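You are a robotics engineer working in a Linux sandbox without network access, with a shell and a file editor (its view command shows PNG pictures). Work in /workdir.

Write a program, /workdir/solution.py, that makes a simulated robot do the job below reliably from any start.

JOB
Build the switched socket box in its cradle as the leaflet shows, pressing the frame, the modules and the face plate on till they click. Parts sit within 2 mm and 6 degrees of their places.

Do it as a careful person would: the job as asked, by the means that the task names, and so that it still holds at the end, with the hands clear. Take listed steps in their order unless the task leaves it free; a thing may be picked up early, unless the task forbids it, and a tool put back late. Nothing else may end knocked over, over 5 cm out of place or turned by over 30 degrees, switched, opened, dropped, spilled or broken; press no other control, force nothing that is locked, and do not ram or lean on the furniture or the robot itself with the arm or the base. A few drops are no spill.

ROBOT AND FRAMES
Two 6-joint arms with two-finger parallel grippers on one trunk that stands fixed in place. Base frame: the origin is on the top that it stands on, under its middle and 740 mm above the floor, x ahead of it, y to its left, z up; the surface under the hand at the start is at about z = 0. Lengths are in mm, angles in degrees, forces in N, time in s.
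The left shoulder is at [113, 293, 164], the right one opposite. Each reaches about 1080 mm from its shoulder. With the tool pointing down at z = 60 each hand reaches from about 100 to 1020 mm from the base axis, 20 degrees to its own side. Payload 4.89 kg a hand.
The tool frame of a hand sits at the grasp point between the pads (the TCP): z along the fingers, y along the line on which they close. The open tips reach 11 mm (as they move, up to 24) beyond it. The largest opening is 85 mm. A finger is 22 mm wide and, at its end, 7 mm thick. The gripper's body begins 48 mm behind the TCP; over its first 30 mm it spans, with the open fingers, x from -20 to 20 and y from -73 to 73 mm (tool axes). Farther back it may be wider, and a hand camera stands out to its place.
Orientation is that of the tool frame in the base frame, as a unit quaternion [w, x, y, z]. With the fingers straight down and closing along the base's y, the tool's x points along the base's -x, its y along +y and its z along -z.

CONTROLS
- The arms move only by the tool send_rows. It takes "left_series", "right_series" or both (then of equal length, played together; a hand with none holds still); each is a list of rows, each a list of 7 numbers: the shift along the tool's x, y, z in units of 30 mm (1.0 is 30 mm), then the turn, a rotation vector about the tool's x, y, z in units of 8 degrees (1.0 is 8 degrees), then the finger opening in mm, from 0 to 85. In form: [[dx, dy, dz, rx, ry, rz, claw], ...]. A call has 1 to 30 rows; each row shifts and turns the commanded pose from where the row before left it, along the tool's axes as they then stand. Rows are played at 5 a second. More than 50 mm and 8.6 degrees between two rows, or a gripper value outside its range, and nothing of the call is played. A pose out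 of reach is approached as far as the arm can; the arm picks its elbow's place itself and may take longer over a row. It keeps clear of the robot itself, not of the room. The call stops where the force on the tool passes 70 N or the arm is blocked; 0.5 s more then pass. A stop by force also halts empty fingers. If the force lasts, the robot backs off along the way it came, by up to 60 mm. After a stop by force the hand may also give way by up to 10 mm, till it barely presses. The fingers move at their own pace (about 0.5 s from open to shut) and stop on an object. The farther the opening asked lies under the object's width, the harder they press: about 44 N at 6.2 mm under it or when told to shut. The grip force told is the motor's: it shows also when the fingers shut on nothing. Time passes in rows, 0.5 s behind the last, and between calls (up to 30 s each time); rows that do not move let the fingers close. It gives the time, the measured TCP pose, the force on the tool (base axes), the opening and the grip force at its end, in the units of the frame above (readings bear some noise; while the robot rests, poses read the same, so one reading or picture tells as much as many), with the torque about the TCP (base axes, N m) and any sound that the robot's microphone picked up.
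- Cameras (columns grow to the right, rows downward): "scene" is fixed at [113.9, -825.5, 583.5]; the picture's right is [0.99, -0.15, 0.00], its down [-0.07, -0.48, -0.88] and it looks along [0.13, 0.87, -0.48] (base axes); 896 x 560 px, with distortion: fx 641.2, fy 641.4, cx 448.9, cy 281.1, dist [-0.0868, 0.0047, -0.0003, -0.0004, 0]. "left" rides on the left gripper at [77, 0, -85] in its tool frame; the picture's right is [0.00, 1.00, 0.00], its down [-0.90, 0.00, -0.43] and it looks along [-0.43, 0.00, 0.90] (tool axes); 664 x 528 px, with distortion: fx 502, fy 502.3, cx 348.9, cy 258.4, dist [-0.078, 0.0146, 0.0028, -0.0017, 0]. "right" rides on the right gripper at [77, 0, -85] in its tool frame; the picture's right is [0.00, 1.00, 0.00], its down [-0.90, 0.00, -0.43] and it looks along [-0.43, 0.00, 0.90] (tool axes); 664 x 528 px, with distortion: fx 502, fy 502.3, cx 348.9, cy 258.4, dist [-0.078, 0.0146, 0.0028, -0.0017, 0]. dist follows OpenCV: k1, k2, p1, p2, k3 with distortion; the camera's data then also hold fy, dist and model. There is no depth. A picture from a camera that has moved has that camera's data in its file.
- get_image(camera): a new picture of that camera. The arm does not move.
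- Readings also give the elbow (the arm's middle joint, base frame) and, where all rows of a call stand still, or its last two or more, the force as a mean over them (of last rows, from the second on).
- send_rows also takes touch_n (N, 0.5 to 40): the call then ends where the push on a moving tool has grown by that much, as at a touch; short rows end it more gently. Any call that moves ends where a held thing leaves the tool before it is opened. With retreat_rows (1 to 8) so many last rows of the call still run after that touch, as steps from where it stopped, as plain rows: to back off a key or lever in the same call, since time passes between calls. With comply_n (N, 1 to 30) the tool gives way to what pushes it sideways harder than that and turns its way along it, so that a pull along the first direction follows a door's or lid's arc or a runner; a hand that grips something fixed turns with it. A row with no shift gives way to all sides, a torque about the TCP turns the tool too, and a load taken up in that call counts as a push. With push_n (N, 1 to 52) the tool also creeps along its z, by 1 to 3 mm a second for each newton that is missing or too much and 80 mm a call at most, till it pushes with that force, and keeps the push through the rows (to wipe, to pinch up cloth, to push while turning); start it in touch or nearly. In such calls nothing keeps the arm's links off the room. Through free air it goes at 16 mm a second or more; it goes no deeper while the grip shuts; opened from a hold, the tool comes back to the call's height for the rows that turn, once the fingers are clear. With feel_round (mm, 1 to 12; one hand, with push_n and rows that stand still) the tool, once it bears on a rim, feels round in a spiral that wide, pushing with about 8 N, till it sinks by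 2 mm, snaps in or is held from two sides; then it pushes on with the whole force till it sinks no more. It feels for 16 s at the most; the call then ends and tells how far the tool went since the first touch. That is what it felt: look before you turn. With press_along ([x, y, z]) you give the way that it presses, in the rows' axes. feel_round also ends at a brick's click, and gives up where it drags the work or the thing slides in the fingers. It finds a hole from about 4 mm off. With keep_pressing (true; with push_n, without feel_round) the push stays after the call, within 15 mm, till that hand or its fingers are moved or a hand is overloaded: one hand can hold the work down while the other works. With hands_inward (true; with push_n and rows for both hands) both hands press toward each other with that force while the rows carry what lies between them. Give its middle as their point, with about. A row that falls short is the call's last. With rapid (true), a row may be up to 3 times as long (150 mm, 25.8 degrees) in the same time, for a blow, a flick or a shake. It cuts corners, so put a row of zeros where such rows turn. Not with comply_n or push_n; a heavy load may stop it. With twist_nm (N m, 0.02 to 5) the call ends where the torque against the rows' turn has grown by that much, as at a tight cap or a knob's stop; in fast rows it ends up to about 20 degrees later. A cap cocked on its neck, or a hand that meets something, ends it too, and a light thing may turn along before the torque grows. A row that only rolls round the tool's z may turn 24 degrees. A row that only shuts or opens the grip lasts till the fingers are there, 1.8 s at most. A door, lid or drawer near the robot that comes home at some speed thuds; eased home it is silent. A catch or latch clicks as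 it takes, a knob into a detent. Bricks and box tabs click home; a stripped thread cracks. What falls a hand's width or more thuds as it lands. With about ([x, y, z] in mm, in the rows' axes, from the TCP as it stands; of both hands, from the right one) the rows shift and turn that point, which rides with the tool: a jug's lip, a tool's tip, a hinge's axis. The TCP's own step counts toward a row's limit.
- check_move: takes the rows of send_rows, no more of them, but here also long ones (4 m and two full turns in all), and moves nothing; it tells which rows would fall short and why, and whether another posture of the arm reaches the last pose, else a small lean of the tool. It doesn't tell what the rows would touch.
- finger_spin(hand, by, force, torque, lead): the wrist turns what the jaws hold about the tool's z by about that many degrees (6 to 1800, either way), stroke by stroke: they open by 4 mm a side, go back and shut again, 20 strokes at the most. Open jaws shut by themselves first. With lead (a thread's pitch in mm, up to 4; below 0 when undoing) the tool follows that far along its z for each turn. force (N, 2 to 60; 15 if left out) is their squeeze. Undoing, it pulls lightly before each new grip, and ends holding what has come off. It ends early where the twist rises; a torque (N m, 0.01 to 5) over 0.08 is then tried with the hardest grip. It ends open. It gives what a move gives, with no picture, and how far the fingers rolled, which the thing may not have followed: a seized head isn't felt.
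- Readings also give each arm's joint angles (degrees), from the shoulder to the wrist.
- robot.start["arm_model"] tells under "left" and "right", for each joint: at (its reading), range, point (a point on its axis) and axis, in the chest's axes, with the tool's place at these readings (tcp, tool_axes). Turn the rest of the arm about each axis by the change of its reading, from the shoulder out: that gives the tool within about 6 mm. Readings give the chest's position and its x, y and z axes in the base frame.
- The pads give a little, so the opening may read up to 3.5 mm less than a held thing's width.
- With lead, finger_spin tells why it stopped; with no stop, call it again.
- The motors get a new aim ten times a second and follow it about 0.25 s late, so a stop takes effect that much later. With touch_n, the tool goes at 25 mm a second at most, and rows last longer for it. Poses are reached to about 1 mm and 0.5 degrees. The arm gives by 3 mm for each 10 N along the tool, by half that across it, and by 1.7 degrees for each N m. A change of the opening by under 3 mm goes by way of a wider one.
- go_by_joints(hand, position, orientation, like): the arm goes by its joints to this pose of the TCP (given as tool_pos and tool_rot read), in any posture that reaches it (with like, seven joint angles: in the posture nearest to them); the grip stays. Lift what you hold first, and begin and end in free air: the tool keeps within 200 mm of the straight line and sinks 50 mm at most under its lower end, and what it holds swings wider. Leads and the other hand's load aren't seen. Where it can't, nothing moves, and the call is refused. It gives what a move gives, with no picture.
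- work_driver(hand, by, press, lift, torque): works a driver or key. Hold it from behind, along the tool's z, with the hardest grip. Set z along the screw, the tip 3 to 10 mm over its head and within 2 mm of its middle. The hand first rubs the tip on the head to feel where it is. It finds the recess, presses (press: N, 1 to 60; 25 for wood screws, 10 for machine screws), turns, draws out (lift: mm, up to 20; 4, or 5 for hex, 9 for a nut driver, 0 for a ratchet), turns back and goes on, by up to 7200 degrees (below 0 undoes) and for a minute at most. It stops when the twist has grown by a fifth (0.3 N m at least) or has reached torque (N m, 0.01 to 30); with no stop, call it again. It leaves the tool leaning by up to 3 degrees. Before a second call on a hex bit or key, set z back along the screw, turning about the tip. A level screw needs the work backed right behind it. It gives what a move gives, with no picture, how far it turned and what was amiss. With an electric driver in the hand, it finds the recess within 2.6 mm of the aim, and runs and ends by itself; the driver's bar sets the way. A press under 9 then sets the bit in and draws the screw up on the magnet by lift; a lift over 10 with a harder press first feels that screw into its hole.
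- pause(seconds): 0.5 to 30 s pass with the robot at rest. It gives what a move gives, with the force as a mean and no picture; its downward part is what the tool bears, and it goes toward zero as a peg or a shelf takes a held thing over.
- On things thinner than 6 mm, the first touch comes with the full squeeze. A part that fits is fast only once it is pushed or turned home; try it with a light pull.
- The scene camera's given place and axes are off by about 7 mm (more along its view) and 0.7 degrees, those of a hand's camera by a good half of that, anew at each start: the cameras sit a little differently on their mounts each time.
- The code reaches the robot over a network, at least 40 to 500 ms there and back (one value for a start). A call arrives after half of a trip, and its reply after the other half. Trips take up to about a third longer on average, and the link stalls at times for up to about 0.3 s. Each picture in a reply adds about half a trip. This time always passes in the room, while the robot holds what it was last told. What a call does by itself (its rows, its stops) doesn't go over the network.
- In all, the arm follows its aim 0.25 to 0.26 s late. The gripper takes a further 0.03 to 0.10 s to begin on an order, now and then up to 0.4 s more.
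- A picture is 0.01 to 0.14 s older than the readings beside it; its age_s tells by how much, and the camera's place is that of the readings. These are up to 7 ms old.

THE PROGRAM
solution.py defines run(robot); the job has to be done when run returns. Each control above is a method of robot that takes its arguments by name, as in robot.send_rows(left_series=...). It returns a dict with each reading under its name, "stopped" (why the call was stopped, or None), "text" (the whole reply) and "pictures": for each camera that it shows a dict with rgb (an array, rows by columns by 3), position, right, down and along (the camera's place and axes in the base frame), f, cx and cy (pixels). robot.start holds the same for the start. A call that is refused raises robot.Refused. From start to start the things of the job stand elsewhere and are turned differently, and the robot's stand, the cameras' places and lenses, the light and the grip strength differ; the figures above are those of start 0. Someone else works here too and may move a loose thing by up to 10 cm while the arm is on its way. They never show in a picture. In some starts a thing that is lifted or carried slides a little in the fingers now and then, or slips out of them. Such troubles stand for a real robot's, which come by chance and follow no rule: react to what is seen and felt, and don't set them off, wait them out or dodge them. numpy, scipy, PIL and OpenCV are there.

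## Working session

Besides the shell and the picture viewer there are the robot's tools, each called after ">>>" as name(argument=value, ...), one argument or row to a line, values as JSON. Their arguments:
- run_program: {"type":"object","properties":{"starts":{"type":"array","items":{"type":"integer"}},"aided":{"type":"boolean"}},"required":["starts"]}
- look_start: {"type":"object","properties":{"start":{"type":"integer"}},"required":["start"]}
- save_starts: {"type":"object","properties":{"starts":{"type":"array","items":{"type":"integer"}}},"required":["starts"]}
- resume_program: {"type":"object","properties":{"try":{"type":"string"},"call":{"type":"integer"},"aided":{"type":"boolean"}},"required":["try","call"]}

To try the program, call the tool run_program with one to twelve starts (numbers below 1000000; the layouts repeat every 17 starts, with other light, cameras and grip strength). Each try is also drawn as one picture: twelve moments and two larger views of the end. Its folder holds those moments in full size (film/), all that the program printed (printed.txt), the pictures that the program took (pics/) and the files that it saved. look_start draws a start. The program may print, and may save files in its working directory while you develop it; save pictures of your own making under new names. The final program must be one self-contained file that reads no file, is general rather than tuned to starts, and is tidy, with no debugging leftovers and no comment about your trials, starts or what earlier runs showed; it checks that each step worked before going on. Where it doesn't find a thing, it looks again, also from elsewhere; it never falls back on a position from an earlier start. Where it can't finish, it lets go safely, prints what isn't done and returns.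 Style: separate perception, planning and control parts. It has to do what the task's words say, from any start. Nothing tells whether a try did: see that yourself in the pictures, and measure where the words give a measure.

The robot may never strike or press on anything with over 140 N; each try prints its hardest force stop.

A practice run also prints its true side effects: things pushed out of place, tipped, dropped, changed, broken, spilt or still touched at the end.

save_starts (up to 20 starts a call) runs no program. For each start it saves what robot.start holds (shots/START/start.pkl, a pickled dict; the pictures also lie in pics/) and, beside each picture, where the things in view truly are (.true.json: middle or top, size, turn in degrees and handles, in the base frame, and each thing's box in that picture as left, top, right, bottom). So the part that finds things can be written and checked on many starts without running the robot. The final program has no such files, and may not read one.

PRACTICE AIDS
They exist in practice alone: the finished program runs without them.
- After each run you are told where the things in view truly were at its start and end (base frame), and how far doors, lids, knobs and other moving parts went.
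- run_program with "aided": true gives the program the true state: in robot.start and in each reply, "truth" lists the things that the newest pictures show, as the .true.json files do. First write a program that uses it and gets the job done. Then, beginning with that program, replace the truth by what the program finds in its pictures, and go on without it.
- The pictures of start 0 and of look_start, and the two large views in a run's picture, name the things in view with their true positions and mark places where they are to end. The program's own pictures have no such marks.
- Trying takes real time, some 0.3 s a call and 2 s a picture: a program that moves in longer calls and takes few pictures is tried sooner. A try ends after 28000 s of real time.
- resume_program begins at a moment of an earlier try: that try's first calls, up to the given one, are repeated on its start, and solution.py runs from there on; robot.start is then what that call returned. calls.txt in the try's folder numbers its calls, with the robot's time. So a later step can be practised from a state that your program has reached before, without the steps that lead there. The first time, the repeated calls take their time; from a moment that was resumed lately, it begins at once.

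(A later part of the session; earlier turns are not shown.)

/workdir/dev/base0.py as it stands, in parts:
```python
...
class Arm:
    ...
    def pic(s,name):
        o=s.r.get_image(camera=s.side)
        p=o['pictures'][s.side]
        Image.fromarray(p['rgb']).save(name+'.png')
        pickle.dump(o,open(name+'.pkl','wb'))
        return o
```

View /tmp/a.png

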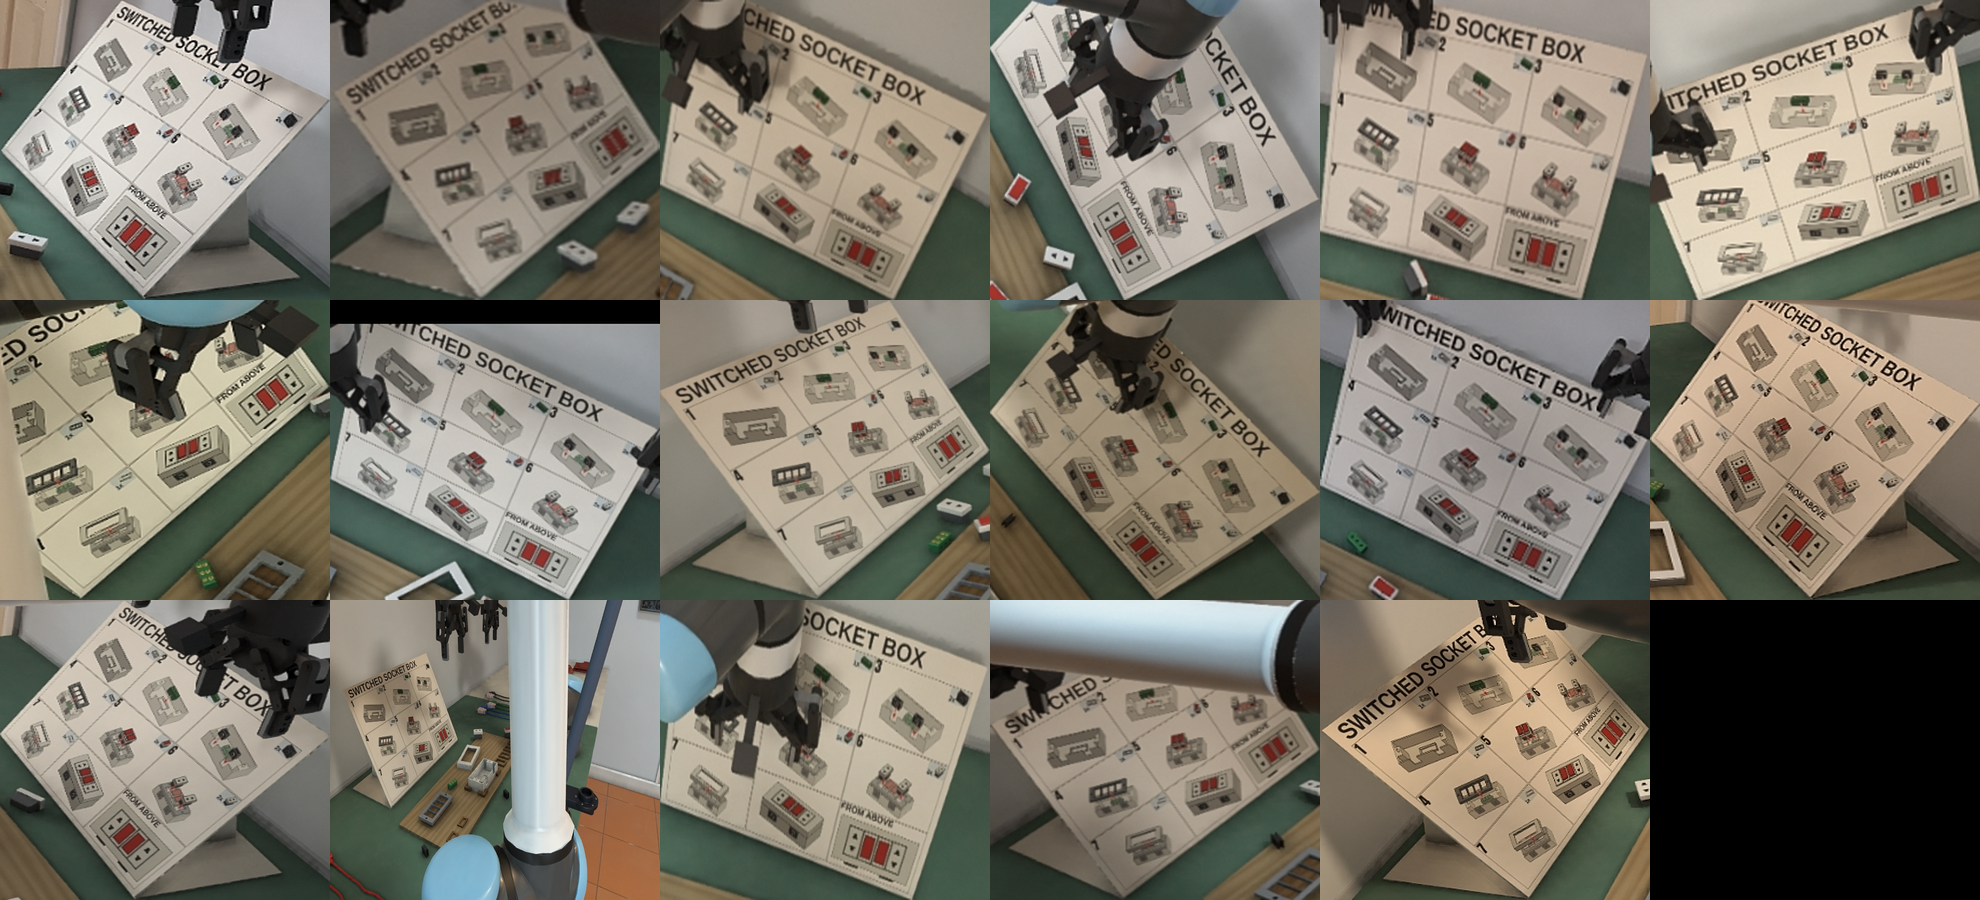

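```bash
cd /workdir/runs/003_start0; cat printed.txt; cat > /workdir/dev/mont.py <<'EOF'
import sys,glob
from PIL import Image, ImageDraw
def mont(files,out,crop=None,cols=4,scale=1,rot=True):
    ims=[]
    for f in files:
        im=Image.open(f).convert('RGB')
        if crop: im=im.crop(crop)
        if rot: im=im.rotate(180)
        im=im.resize((int(im.width*scale),int(im.height*scale)),Image.LANCZOS)
        ImageDraw.Draw(im).text((2,2),f.split('/')[-1][:-4],fill=(255,255,0)); ims.append(im)
    w,h=ims[0].size
    W=Image.new('RGB',(w*cols,h*((len(ims)+cols-1)//cols)))
    for k,im in enumerate(ims): W.paste(im,(k%cols*w,k//cols*h))
    W.save(out)
EOF
python3 -c "
import sys,glob; sys.path.insert(0,'/workdir/dev')
from mont import *
from PIL import Image
import numpy as np
mont(sorted(glob.glob('cord*.png')),'/tmp/a.png',(349-65,258-60,349+65,258+60),3,4)
a=np.array(Image.open('/tmp/a.png'))/255.; Image.fromarray((a**0.55*255).astype('uint8')).save('/tmp/a.png')
mont(sum([sorted(glob.glob(n+'*.png')) for n in ['term','side','sw','out']],[]),'/tmp/b.png',(349-100,258-95,349+100,258+95),4,2.2)
"
```

```text
(no output)
```

View /tmp/a.png

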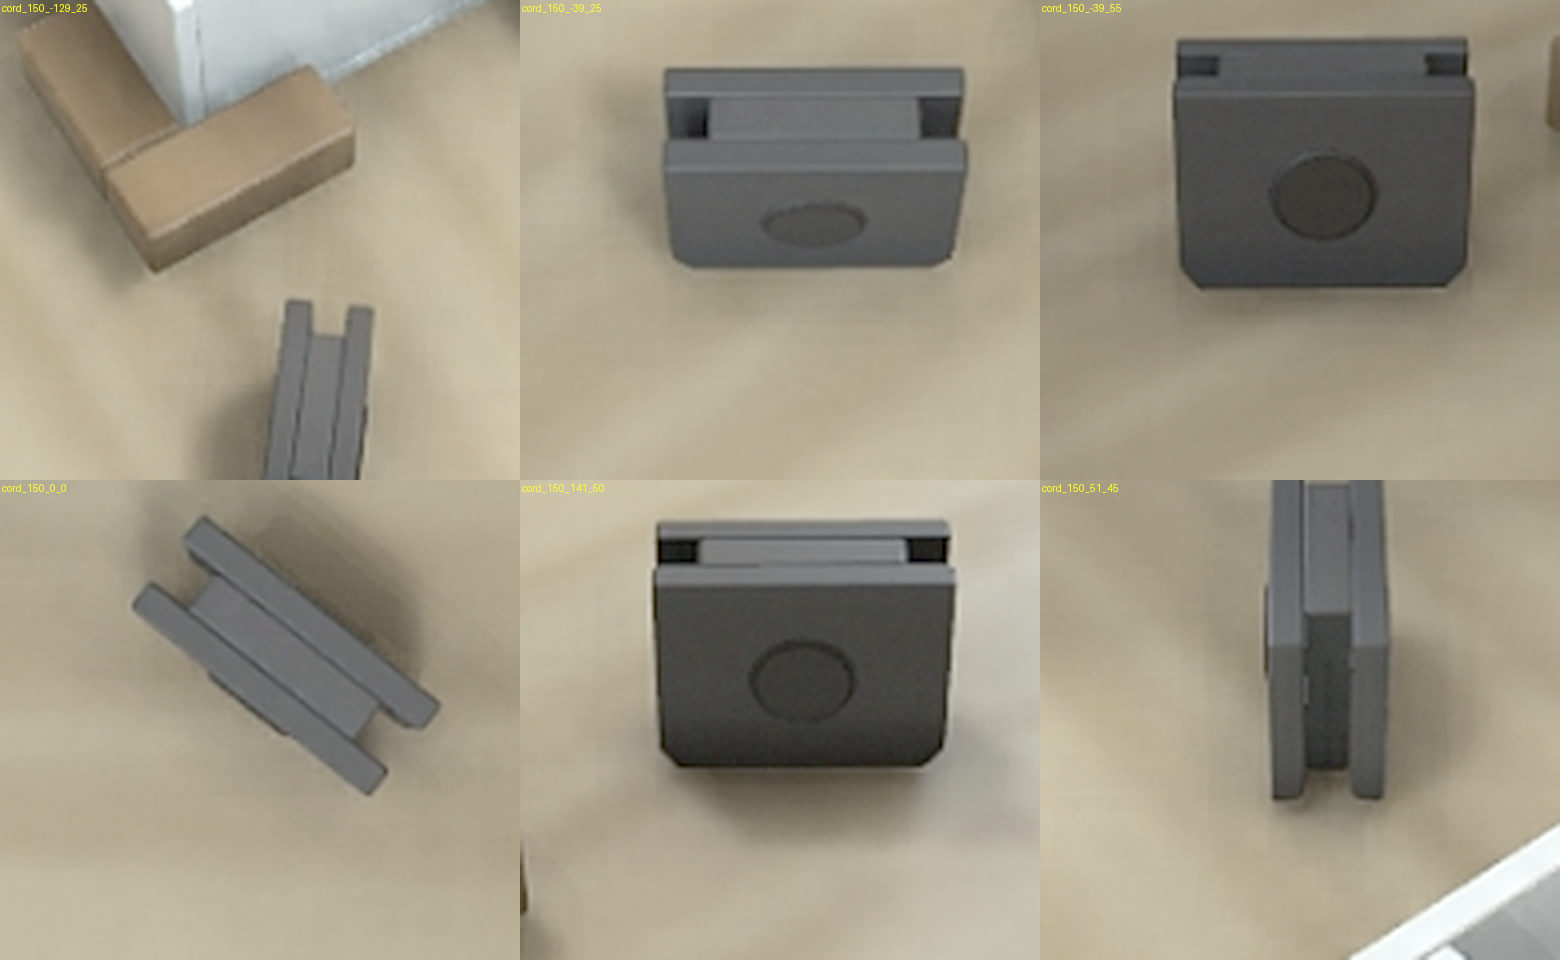

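View /tmp/b.png

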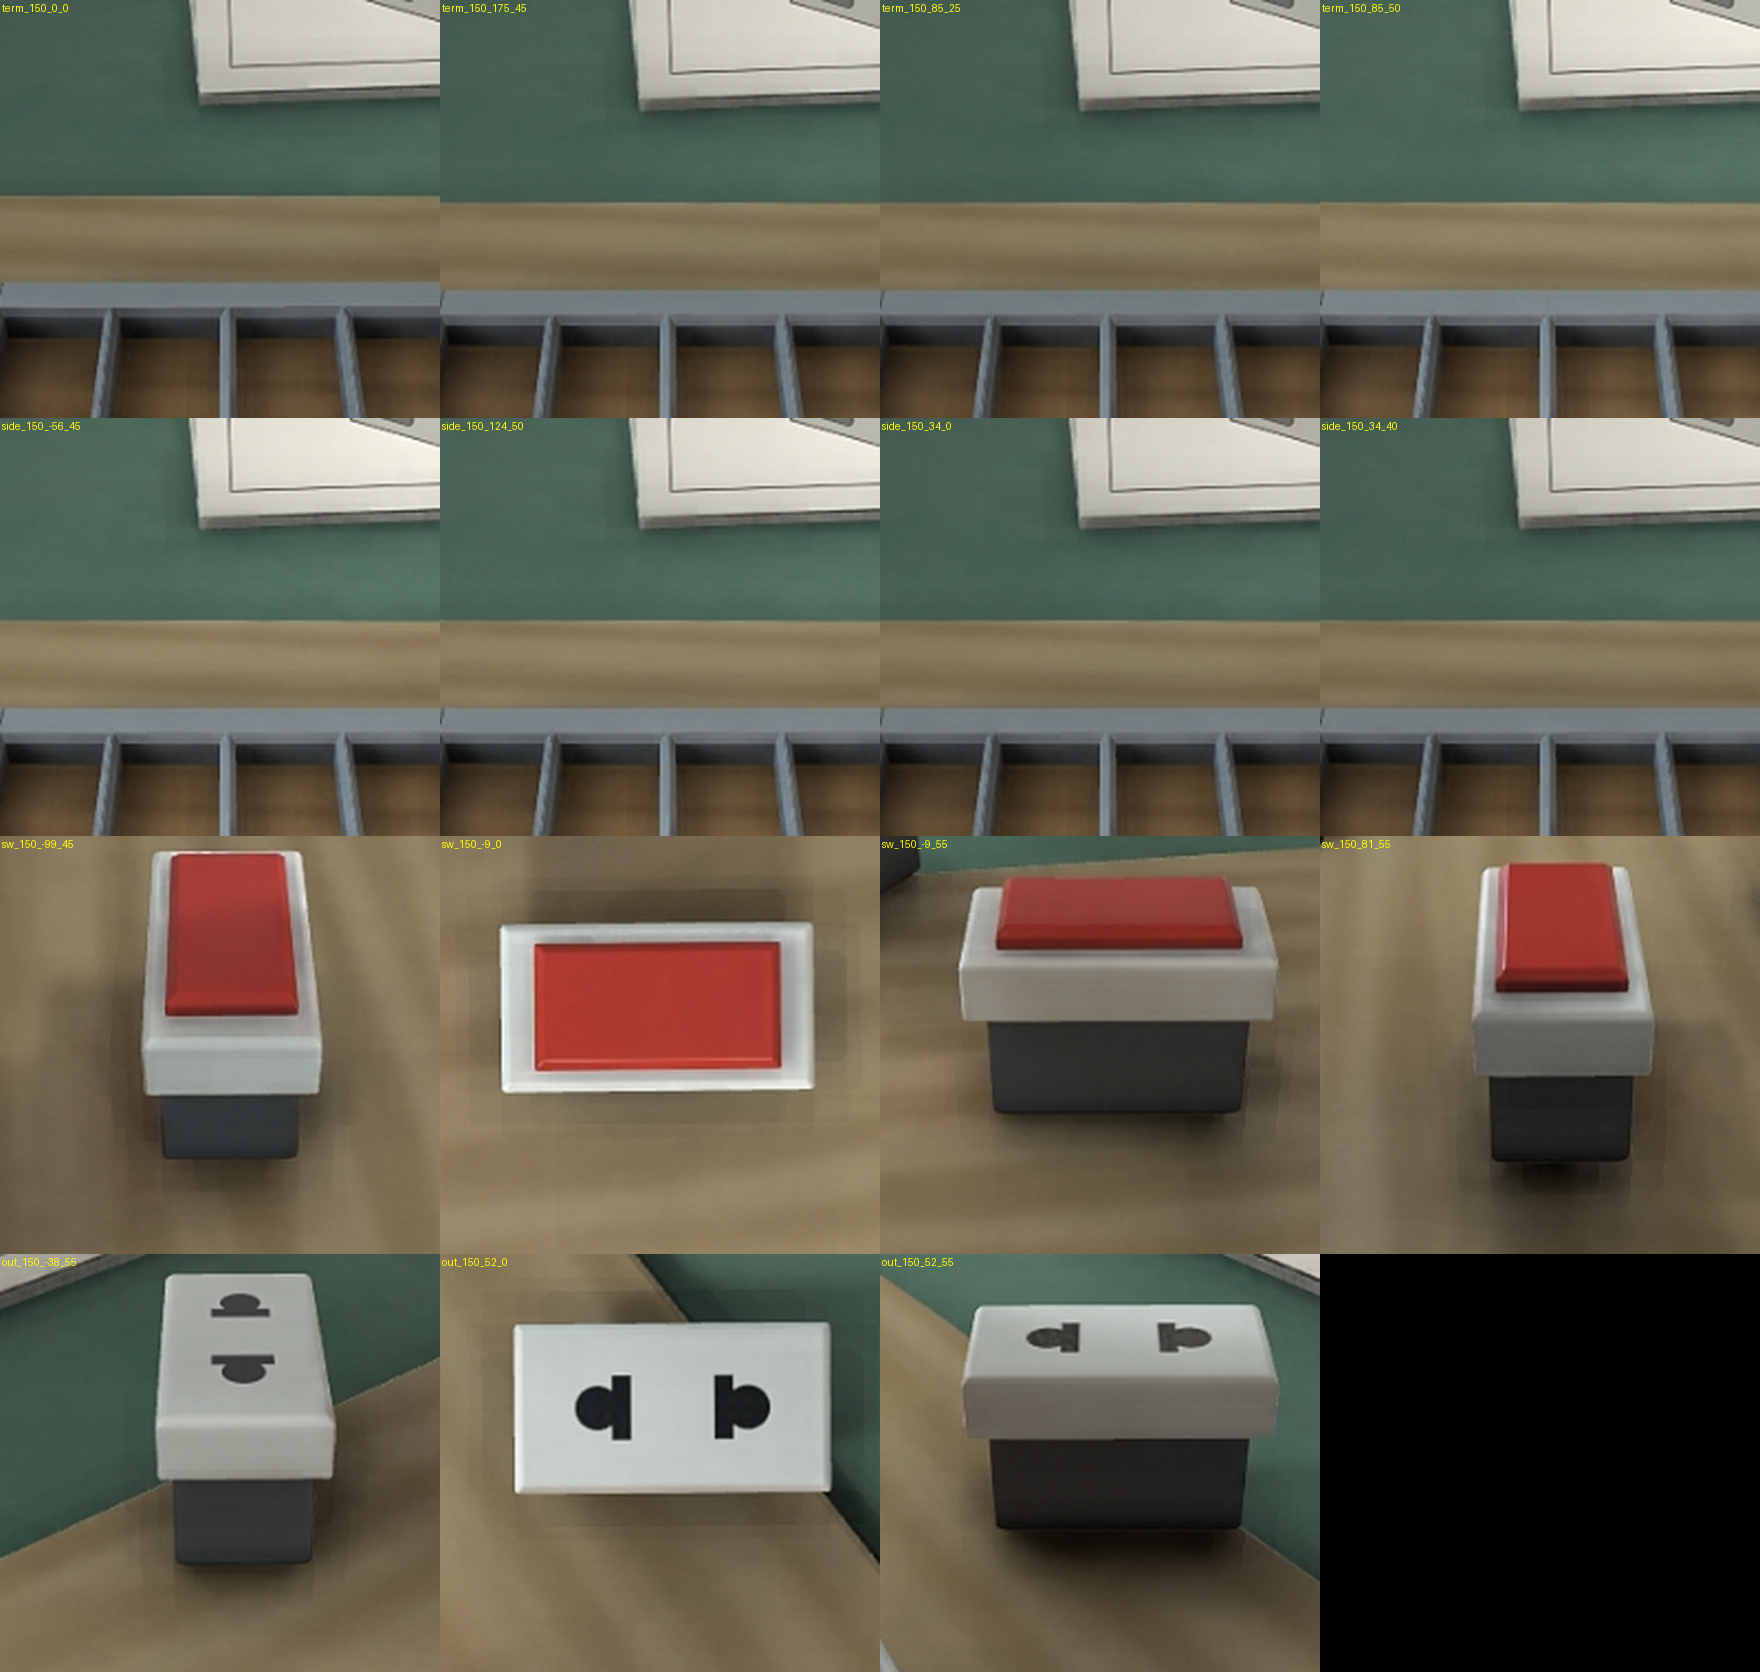

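```bash
cd /workdir/runs/003_start0; python3 -c "
import pickle
for n in ['frame_170_0_0','frame_170_0_55','term_150_0_0','term_150_85_25','side_150_34_0','cord_150_-129_25']:
    o=pickle.load(open(n+'.pkl','rb')); print(n,o['right_tool_pos'],o['right_tool_rot'],o['right_joint angles'],o['left_tool_pos'])
"; python3 -c "
import sys,glob; sys.path.insert(0,'/workdir/dev')
from mont import *
mont(sorted(glob.glob('frame*.png'))+['box_180_0_50.png','box_200_-90_45.png'],'/tmp/b.png',(349-230,258-170,349+230,258+170),3,1.4)
"
```

```text
Traceback (most recent call last):
  File "<string>", line 4, in <module>
    o=pickle.load(open(n+'.pkl','rb')); print(n,o['right_tool_pos'],o['right_tool_rot'],o['right_joint angles'],o['left_tool_pos'])
                                                ~^^^^^^^^^^^^^^^^^^
KeyError: 'right_tool_pos'
```

View /workdir/runs/003_start0/film/07_114s.png

```text
The path /workdir/runs/003_start0/film/07_114s.png does not exist. Please provide a valid path.
```

View /tmp/b.png

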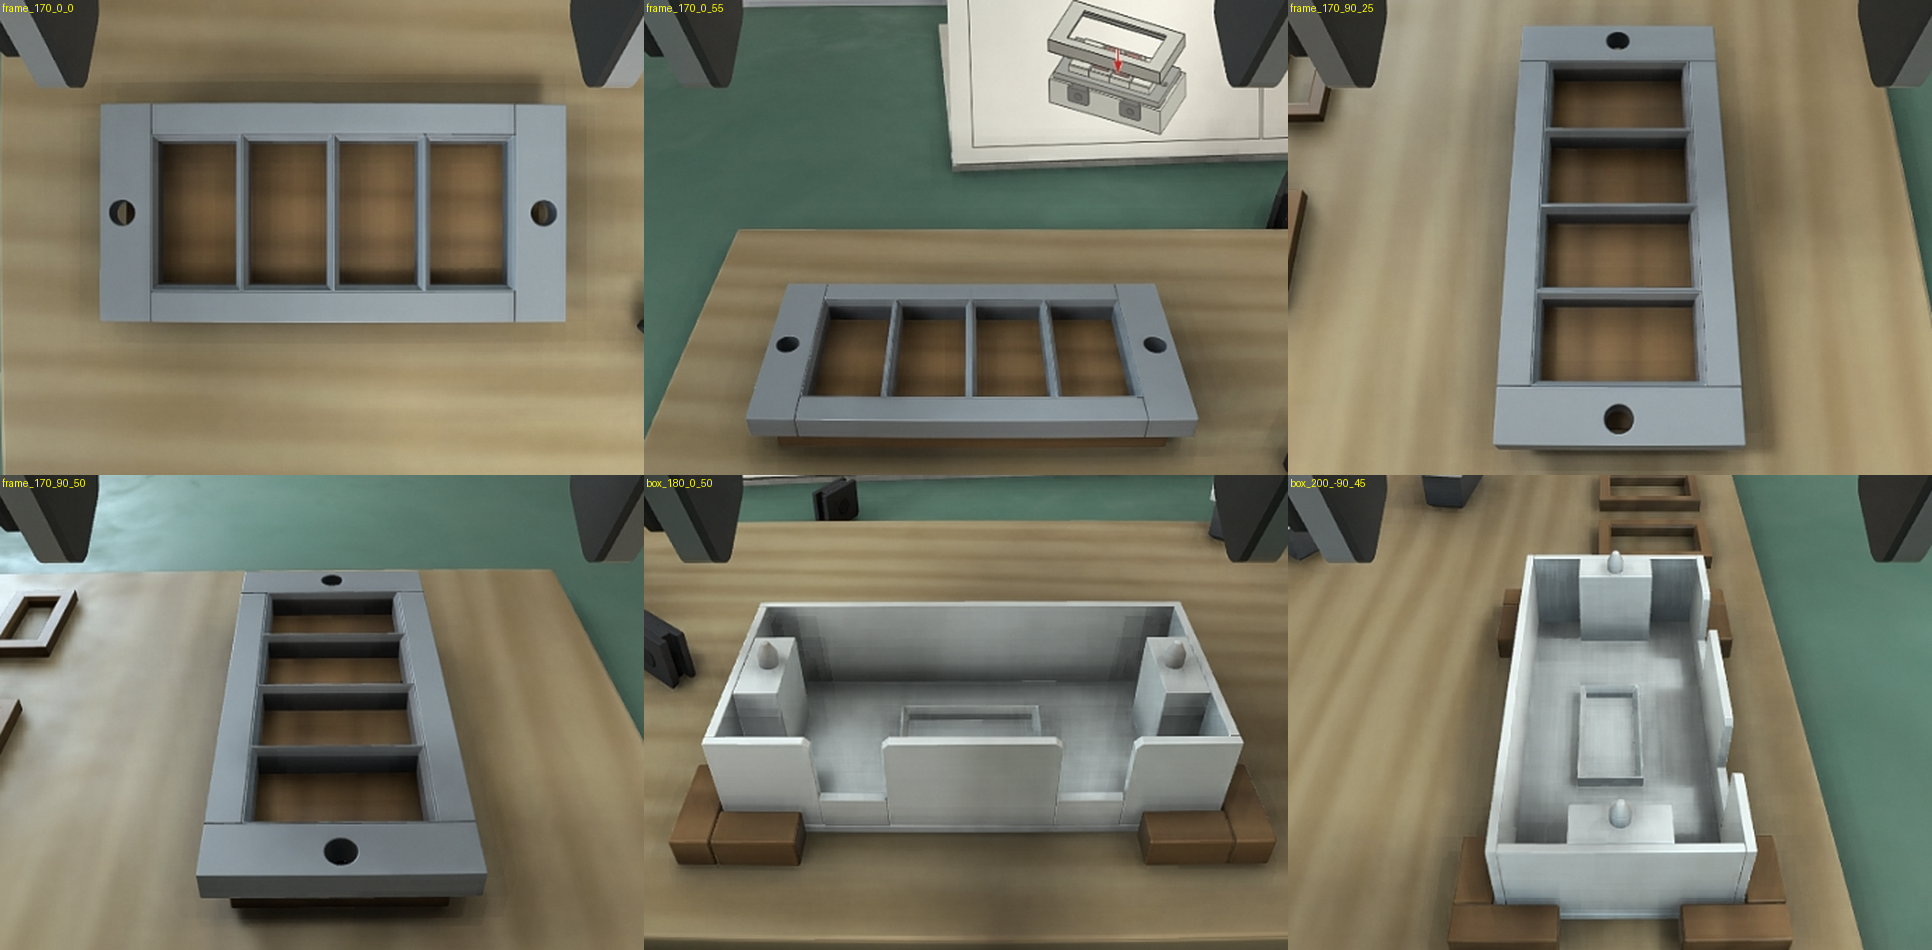

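```bash
cd /workdir/runs/003_start0; ls film; python3 -c "
import pickle
o=pickle.load(open('term_150_0_0.pkl','rb')); print(o.keys()); print({k:v for k,v in o['pictures']['right'].items() if k!='rgb'})"; cp film/07* /tmp/a.png
```

```text
00_0s.png
01_13s.png
02_31s.png
03_42s.png
04_62s.png
05_74s.png
06_92s.png
07_104s.png
08_122s.png
09_137s.png
10_165s.png
11_176s.png
dict_keys(['stopped', 'text', 'taken', 'truth', 'pictures'])
{'position': array([220.7, 262.6, 167.9]), 'right': array([-3.8e-03,  1.0e+00,  1.0e-04]), 'down': array([0.5905, 0.0022, 0.807 ]), 'along': array([ 0.807 ,  0.0032, -0.5905]), 'f': 502.0, 'cx': 348.9, 'cy': 258.4, 'fy': 502.3, 'dist': array([-0.078 ,  0.0146,  0.0028, -0.0017,  0.    ]), 'model': 'radial', 'age_s': 0.117}
```

View /tmp/a.png

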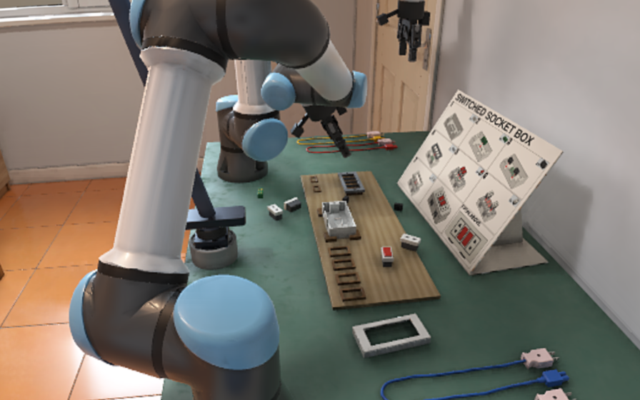

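```bash
cd /workdir; cat > dev/geo0.py <<'EOF'
import numpy as np, cv2, pickle
from scipy.spatial import ConvexHull
from scipy.spatial.transform import Rotation as Rot
from scipy.optimize import least_squares
def T(R=np.eye(3),p=(0,0,0)):
    M=np.eye(4); M[:3,:3]=R; M[:3,3]=p; return M
def Rz(a): return Rot.from_euler('z',a,degrees=True).as_matrix()
def ex(v): return T(Rot.from_rotvec(np.radians(v[3:6])).as_matrix(),v[:3])
def ap(M,P): return P@M[:3,:3].T+M[:3,3]
inv=np.linalg.inv
class View:
    def __init__(s,pic):
        s.rgb=pic['rgb']; R=np.array([pic['right'],pic['down'],pic['along']]).T
        u,_,v=np.linalg.svd(R); s.T=T(u@v,pic['position'])
        s.f=np.array([pic['f'],pic['fy']]); s.c=np.array([pic['cx'],pic['cy']]); s.d=np.array(pic['dist'])
        s.img=cv2.GaussianBlur(s.rgb.astype(np.float32),(0,0),0.6)
    def proj(s,P):
        x=P[...,0]/P[...,2]; y=P[...,1]/P[...,2]; r=x*x+y*y; k1,k2,p1,p2,k3=s.d
        g=1+r*(k1+r*(k2+r*k3))
        return np.stack([x*g+2*p1*x*y+p2*(r+2*x*x),y*g+p1*(r+2*y*y)+2*p2*x*y],-1)*s.f+s.c
    def rays(s,uv):
        K=np.array([[s.f[0],0,s.c[0]],[0,s.f[1],s.c[1]],[0,0,1]])
        xy=cv2.undistortPoints(np.asarray(uv,float).reshape(-1,1,2),K,s.d).reshape(-1,2)
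        return np.c_[xy,np.ones(len(xy))]
def load(f,side='right'): return View(pickle.load(open(f,'rb'))['pictures'][side])
def ortho(v,Tc,M,z,ext,res,axes=(0,1,2)):
    # rectified picture of plane (object frame M)
    xs=np.arange(ext[0],ext[1],1/res); ys=np.arange(ext[3],ext[2],-1/res)
    X,Y=np.meshgrid(xs,ys); P=np.zeros(X.shape+(3,)); P[...,axes[0]]=X;P[...,axes[1]]=Y;P[...,axes[2]]=z
    uv=v.proj(ap(inv(Tc)@M,P)).astype(np.float32)
    im=cv2.remap(v.rgb,uv[...,0],uv[...,1],cv2.INTER_CUBIC)
    for x in range(int(np.ceil(ext[0])),int(ext[1])):
        c=int(round((x-ext[0])*res)); L=14 if x%10==0 else 9 if x%5==0 else 4
        cv2.line(im,(c,0),(c,L),(255,255,0))
        if x%10==0: cv2.putText(im,str(x),(c-8,28),0,.4,(255,255,0)); im[30::6,c]=(255,0,255)
    for y in range(int(np.ceil(ext[2])),int(ext[3])):
        c=int(round((ext[3]-y)*res)); L=14 if y%10==0 else 9 if y%5==0 else 4
        cv2.line(im,(0,c),(L,c),(255,255,0))
        if y%10==0 and c<im.shape[0]: cv2.putText(im,str(y),(16,c+4),0,.4,(255,255,0)); im[c,40::6]=(255,0,255)
    return im
def sample(img,uv):
    uv=uv.astype(np.float32); return cv2.remap(img,uv[...,0],uv[...,1],cv2.INTER_LINEAR,borderMode=cv2.BORDER_REPLICATE)
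def find_edges(v,uv,n,rng):
    t=np.arange(-rng-1,rng+1.01,.25); tg=np.c_[-n[:,1],n[:,0]]
    pr=sum(sample(v.img,uv[:,None]+n[:,None]*t[None,:,None]+tg[:,None]*k) for k in (-1,0,1))/3
    g=np.linalg.norm(pr[:,4:]-pr[:,:-4],axis=2); t=t[2:-2]
    k=np.argmax((g*np.exp(-.5*(t/rng)**2))[:,1:-1],1)+1; i=np.arange(len(k))
    for _ in range(3):
        k=np.clip(k+(g[i,k+1]>g[i,k])-(g[i,k-1]>g[i,k]).astype(int),1,len(t)-2)
    a,b,c=g[i,k-1],g[i,k],g[i,k+1]
    off=t[k]+.25*np.clip(.5*(a-c)/np.minimum(a-2*b+c,-1e-6),-1,1)
    return off,b
EOF
cat > dev/cal0.py <<'EOF'
from geo0 import *
import glob,sys
fs=sorted(glob.glob('../runs/003_start0/box*.pkl')); V=[load(f) for f in fs]
# top rim lines: outer, inner
def pts(par):
    a,b,w,h=par
    P=[];D=[]
    for s in (-1,1):
        for x in np.r_[np.linspace(-56,-42,6),np.linspace(-15,15,10),np.linspace(42,56,6)]:
            for o in (0,w): P.append([x,s*(b-o),h]);D.append([1,0,0])
        for y in np.r_[np.linspace(-26,-15,6),np.linspace(15,26,6)]:
            for o in (0,w): P.append([s*(a-o),y,h]);D.append([0,1,0])
    return np.array(P),np.array(D,float)
x=np.array([0,0,0,0,0,0, 285,75,-90, 60,30,2.4,30.])
def model(x,v):
    P,D=pts(x[9:13]); M=inv(v.T@ex(x[:6]))@T(Rz(x[8]),[x[6],x[7],9])
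    uv=v.proj(ap(M,P)); d=v.proj(ap(M,P+D*.1))-uv; d/=np.linalg.norm(d,axis=1)[:,None]
    return uv,np.c_[-d[:,1],d[:,0]]
for rng in (6,5,4,3,2,2,1.5):
    obs=[]
    for v in V:
        uv,n=model(x,v); off,g=find_edges(v,uv,n,rng); obs.append((uv+n*off[:,None],n,np.clip(g/30,0,1)))
    def res(x): return np.concatenate([((model(x,v)[0]-q)*n).sum(1)*w for v,(q,n,w) in zip(V,obs)])
    r=least_squares(res,x,loss='cauchy',f_scale=rng/5); x=r.x
    print(np.round(x,2),np.median(abs(r.fun)))
print([round(float(np.median(abs(a))),2) for a in r.fun.reshape(len(V),-1)])
np.save('cal0.npy',x)
M=T(Rz(x[8]),[x[6],x[7],9])
v=load('../runs/003_start0/box_190_0_0.pkl'); a=ortho(v,v.T@ex(x[:6]),M,x[12],(-70,70,-38,38),11)
v=load('../runs/003_start0/box_180_0_50.pkl'); b=ortho(v,v.T@ex(x[:6]),M,-30,(-70,70,-3,35),11,(0,2,1))
cv2.imwrite('/tmp/a.png',np.vstack([a,b])[...,::-1])
EOF
cd dev; python3 cal0.py
```

```text
[-1.0000e+00  1.7000e-01 -1.6350e+01  4.3000e-01  5.5000e-01 -8.0000e-02
  2.8556e+02  7.5160e+01 -8.9850e+01  6.4200e+01  3.2240e+01  2.6100e+00
  3.1910e+01] 0.8666894397135665
[ -0.99  -0.72 -13.89   0.59   0.68  -0.42 284.99  74.54 -89.52  62.46
  30.94   0.95  32.42] 1.0748155593236843
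[-3.8000e-01 -1.8800e+00 -1.3970e+01  4.3000e-01  5.1000e-01 -6.0000e-01
  2.8477e+02  7.4330e+01 -8.9240e+01  6.1960e+01  3.0550e+01  9.0000e-02
  3.2430e+01] 0.7131384595767591
[-9.9000e-01 -2.6300e+00 -1.3850e+01  2.6000e-01  6.3000e-01 -4.8000e-01
  2.8452e+02  7.4340e+01 -8.9330e+01  6.1920e+01  3.0400e+01  2.0000e-02
  3.2430e+01] 0.7002603525309572
[-1.2700e+00 -3.4600e+00 -1.3790e+01  6.0000e-02  6.9000e-01 -4.4000e-01
  2.8438e+02  7.4330e+01 -8.9380e+01  6.1980e+01  3.0350e+01 -0.0000e+00
  3.2270e+01] 0.45451391476367453
[-1.2700e+00 -3.4600e+00 -1.3960e+01  6.0000e-02  6.9000e-01 -4.9000e-01
  2.8437e+02  7.4340e+01 -8.9330e+01  6.2030e+01  3.0360e+01 -0.0000e+00
  3.2300e+01] 0.4598768406000475
[-1.3100e+00 -3.4800e+00 -1.3840e+01  6.0000e-02  7.0000e-01 -3.5000e-01
  2.8438e+02  7.4350e+01 -8.9470e+01  6.2000e+01  3.0350e+01 -0.0000e+00
  3.2260e+01] 0.46986845937776733
[0.3, 0.25, 0.49, 1.63, 0.31, 0.5, 1.94, 0.61, 0.39, 0.31, 0.24]
```

View /tmp/a.png

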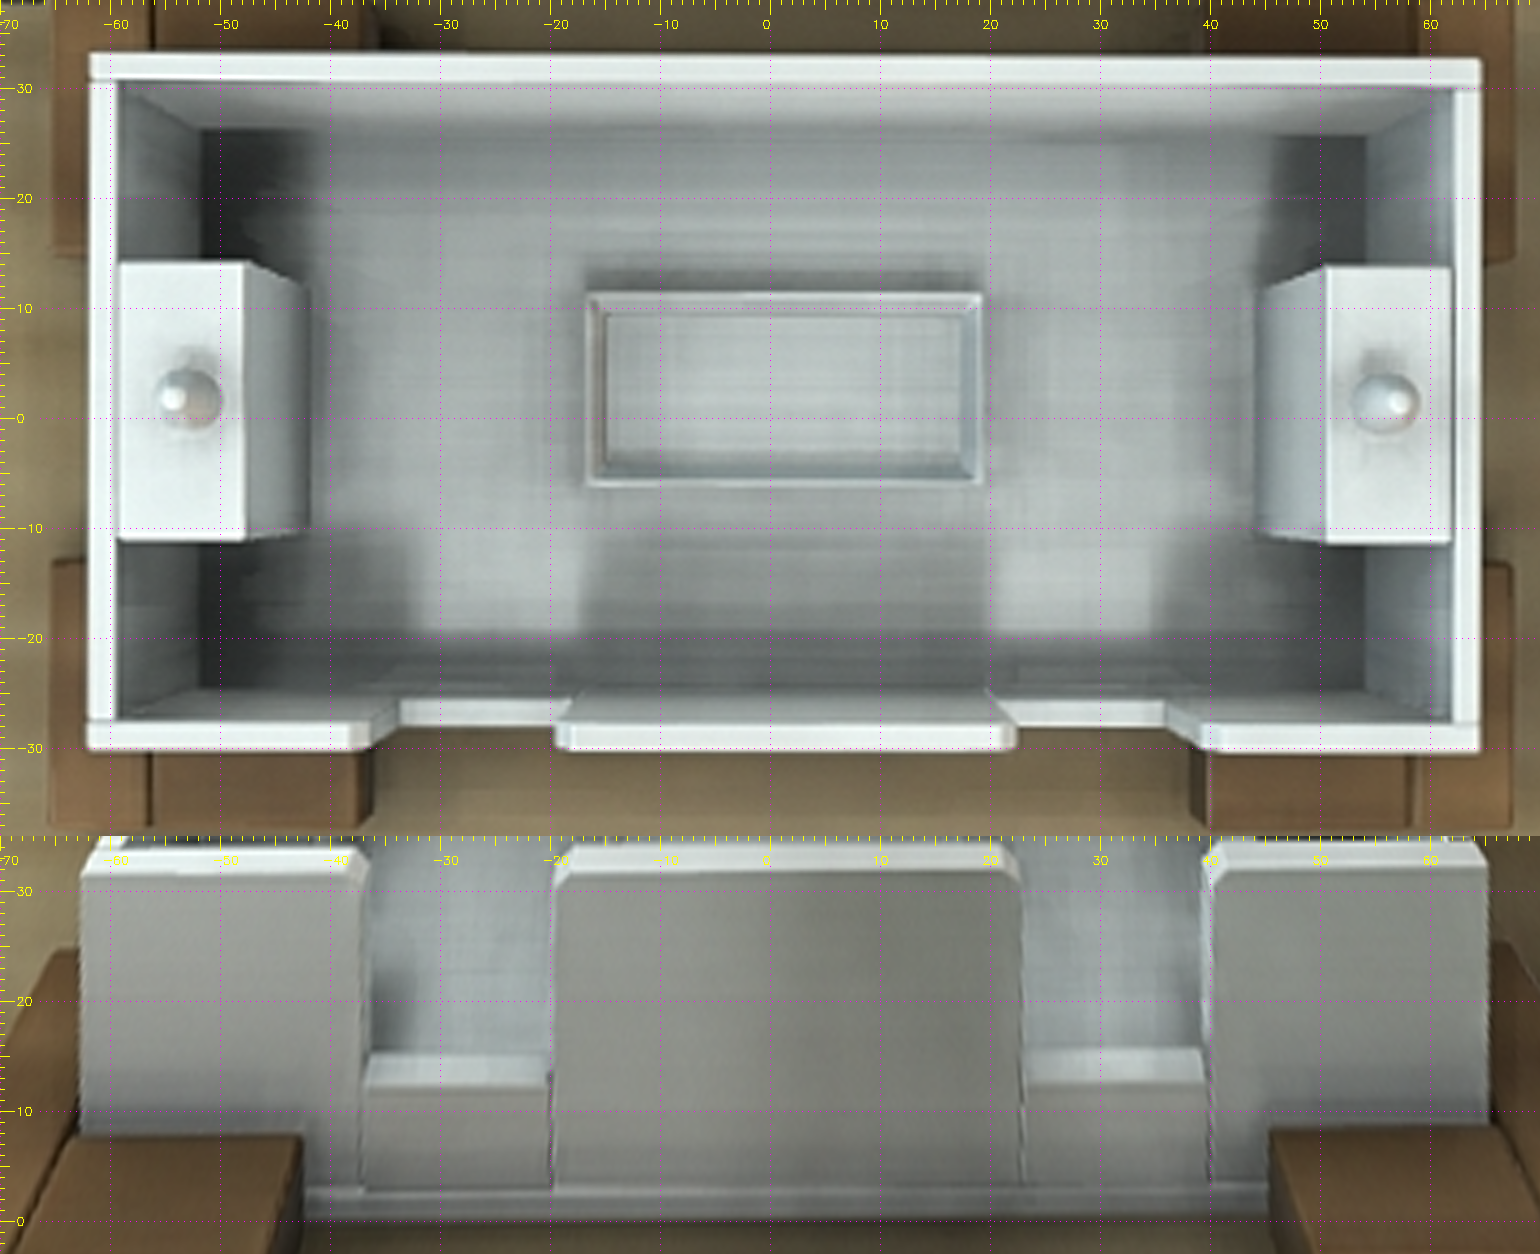

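```bash
cd /workdir/dev; python3 - <<'EOF'
s=open('geo0.py').read()
s=s.replace("def find_edges(v,uv,n,rng):","def find_edges(v,uv,n,rng,pol=None):").replace("g=np.linalg.norm(pr[:,4:]-pr[:,:-4],axis=2); t=t[2:-2]","d=pr[:,4:]-pr[:,:-4]; g=np.linalg.norm(d,axis=2) if pol is None else np.maximum(d.mean(2)*pol[:,None]*1.7,0); t=t[2:-2]")
open('geo0.py','w').write(s)
s=open('cal0.py').read()
s=s.replace("P=[];D=[]","P=[];D=[];I=[]").replace("D.append([1,0,0])","D.append([1,0,0]);I.append([0,-s*(1 if o==0 else -1),0])").replace("D.append([0,1,0])","D.append([0,1,0]);I.append([-s*(1 if o==0 else -1),0,0])").replace("np.array(D,float)","np.array(D,float),np.array(I,float)")
s=s.replace("P,D=pts","P,D,I=pts").replace("    return uv,np.c_[-d[:,1],d[:,0]]","    n=np.c_[-d[:,1],d[:,0]]; n*=np.sign(((v.proj(ap(M,P+I*.1))-uv)*n).sum(1))[:,None]\n    return uv,n")
s=s.replace("find_edges(v,uv,n,rng)","find_edges(v,uv,n,rng,np.ones(len(n)))").replace("(6,5,4,3,2,2,1.5)","(16,10,6,5,4,3,2,2,1.5)")
s=s.replace("for v,(q,n,w) in zip(V,obs)])","for v,(q,n,w) in zip(V,obs)]+[(x[9:12]-[60,30,2.4])*(100 if rng>3 else .001)])").replace("r.fun.reshape","r.fun[:-3].reshape").replace("import glob,sys","import glob,sys; np.set_printoptions(suppress=True,linewidth=200)")
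open('cal0.py','w').write(s)
EOF
python3 cal0.py
```

```text
[  2.1   -5.22  -2.24  -0.16   0.1   -0.12 284.35  74.32 -89.87  60.    29.99   2.4   30.74] 0.30629582080166173
[  2.16  -5.45  -2.62  -0.22   0.07  -0.14 284.34  74.21 -89.83  60.    30.     2.4   30.92] 0.3000280540937194
[  2.16  -5.44  -2.61  -0.22   0.07  -0.14 284.35  74.21 -89.83  60.    30.     2.4   30.9 ] 0.27844534695900386
[  2.16  -5.43  -2.61  -0.21   0.07  -0.15 284.35  74.21 -89.83  60.    30.     2.4   30.9 ] 0.27979336624485573
[  2.16  -5.41  -2.61  -0.21   0.07  -0.16 284.36  74.21 -89.82  60.    30.     2.4   30.89] 0.2735001321697602
[  2.13  -5.4   -2.92  -0.2    0.07  -0.17 284.37  74.21 -89.81  60.09  30.03   2.38  30.89] 0.25863044739496965
[  2.09  -5.37  -2.95  -0.2    0.08  -0.2  284.38  74.22 -89.78  60.1   30.04   2.37  30.87] 0.2472199496627102
[  2.09  -5.37  -2.89  -0.2    0.08  -0.19 284.38  74.22 -89.79  60.08  30.03   2.37  30.86] 0.24488479970673857
[  2.05  -5.35  -2.88  -0.19   0.09  -0.21 284.39  74.22 -89.77  60.08  30.03   2.36  30.85] 0.24159521348423538
[0.38, 0.24, 0.15, 0.44, 0.25, 1.0, 0.11, 0.28, 0.19, 0.23, 0.14]
```

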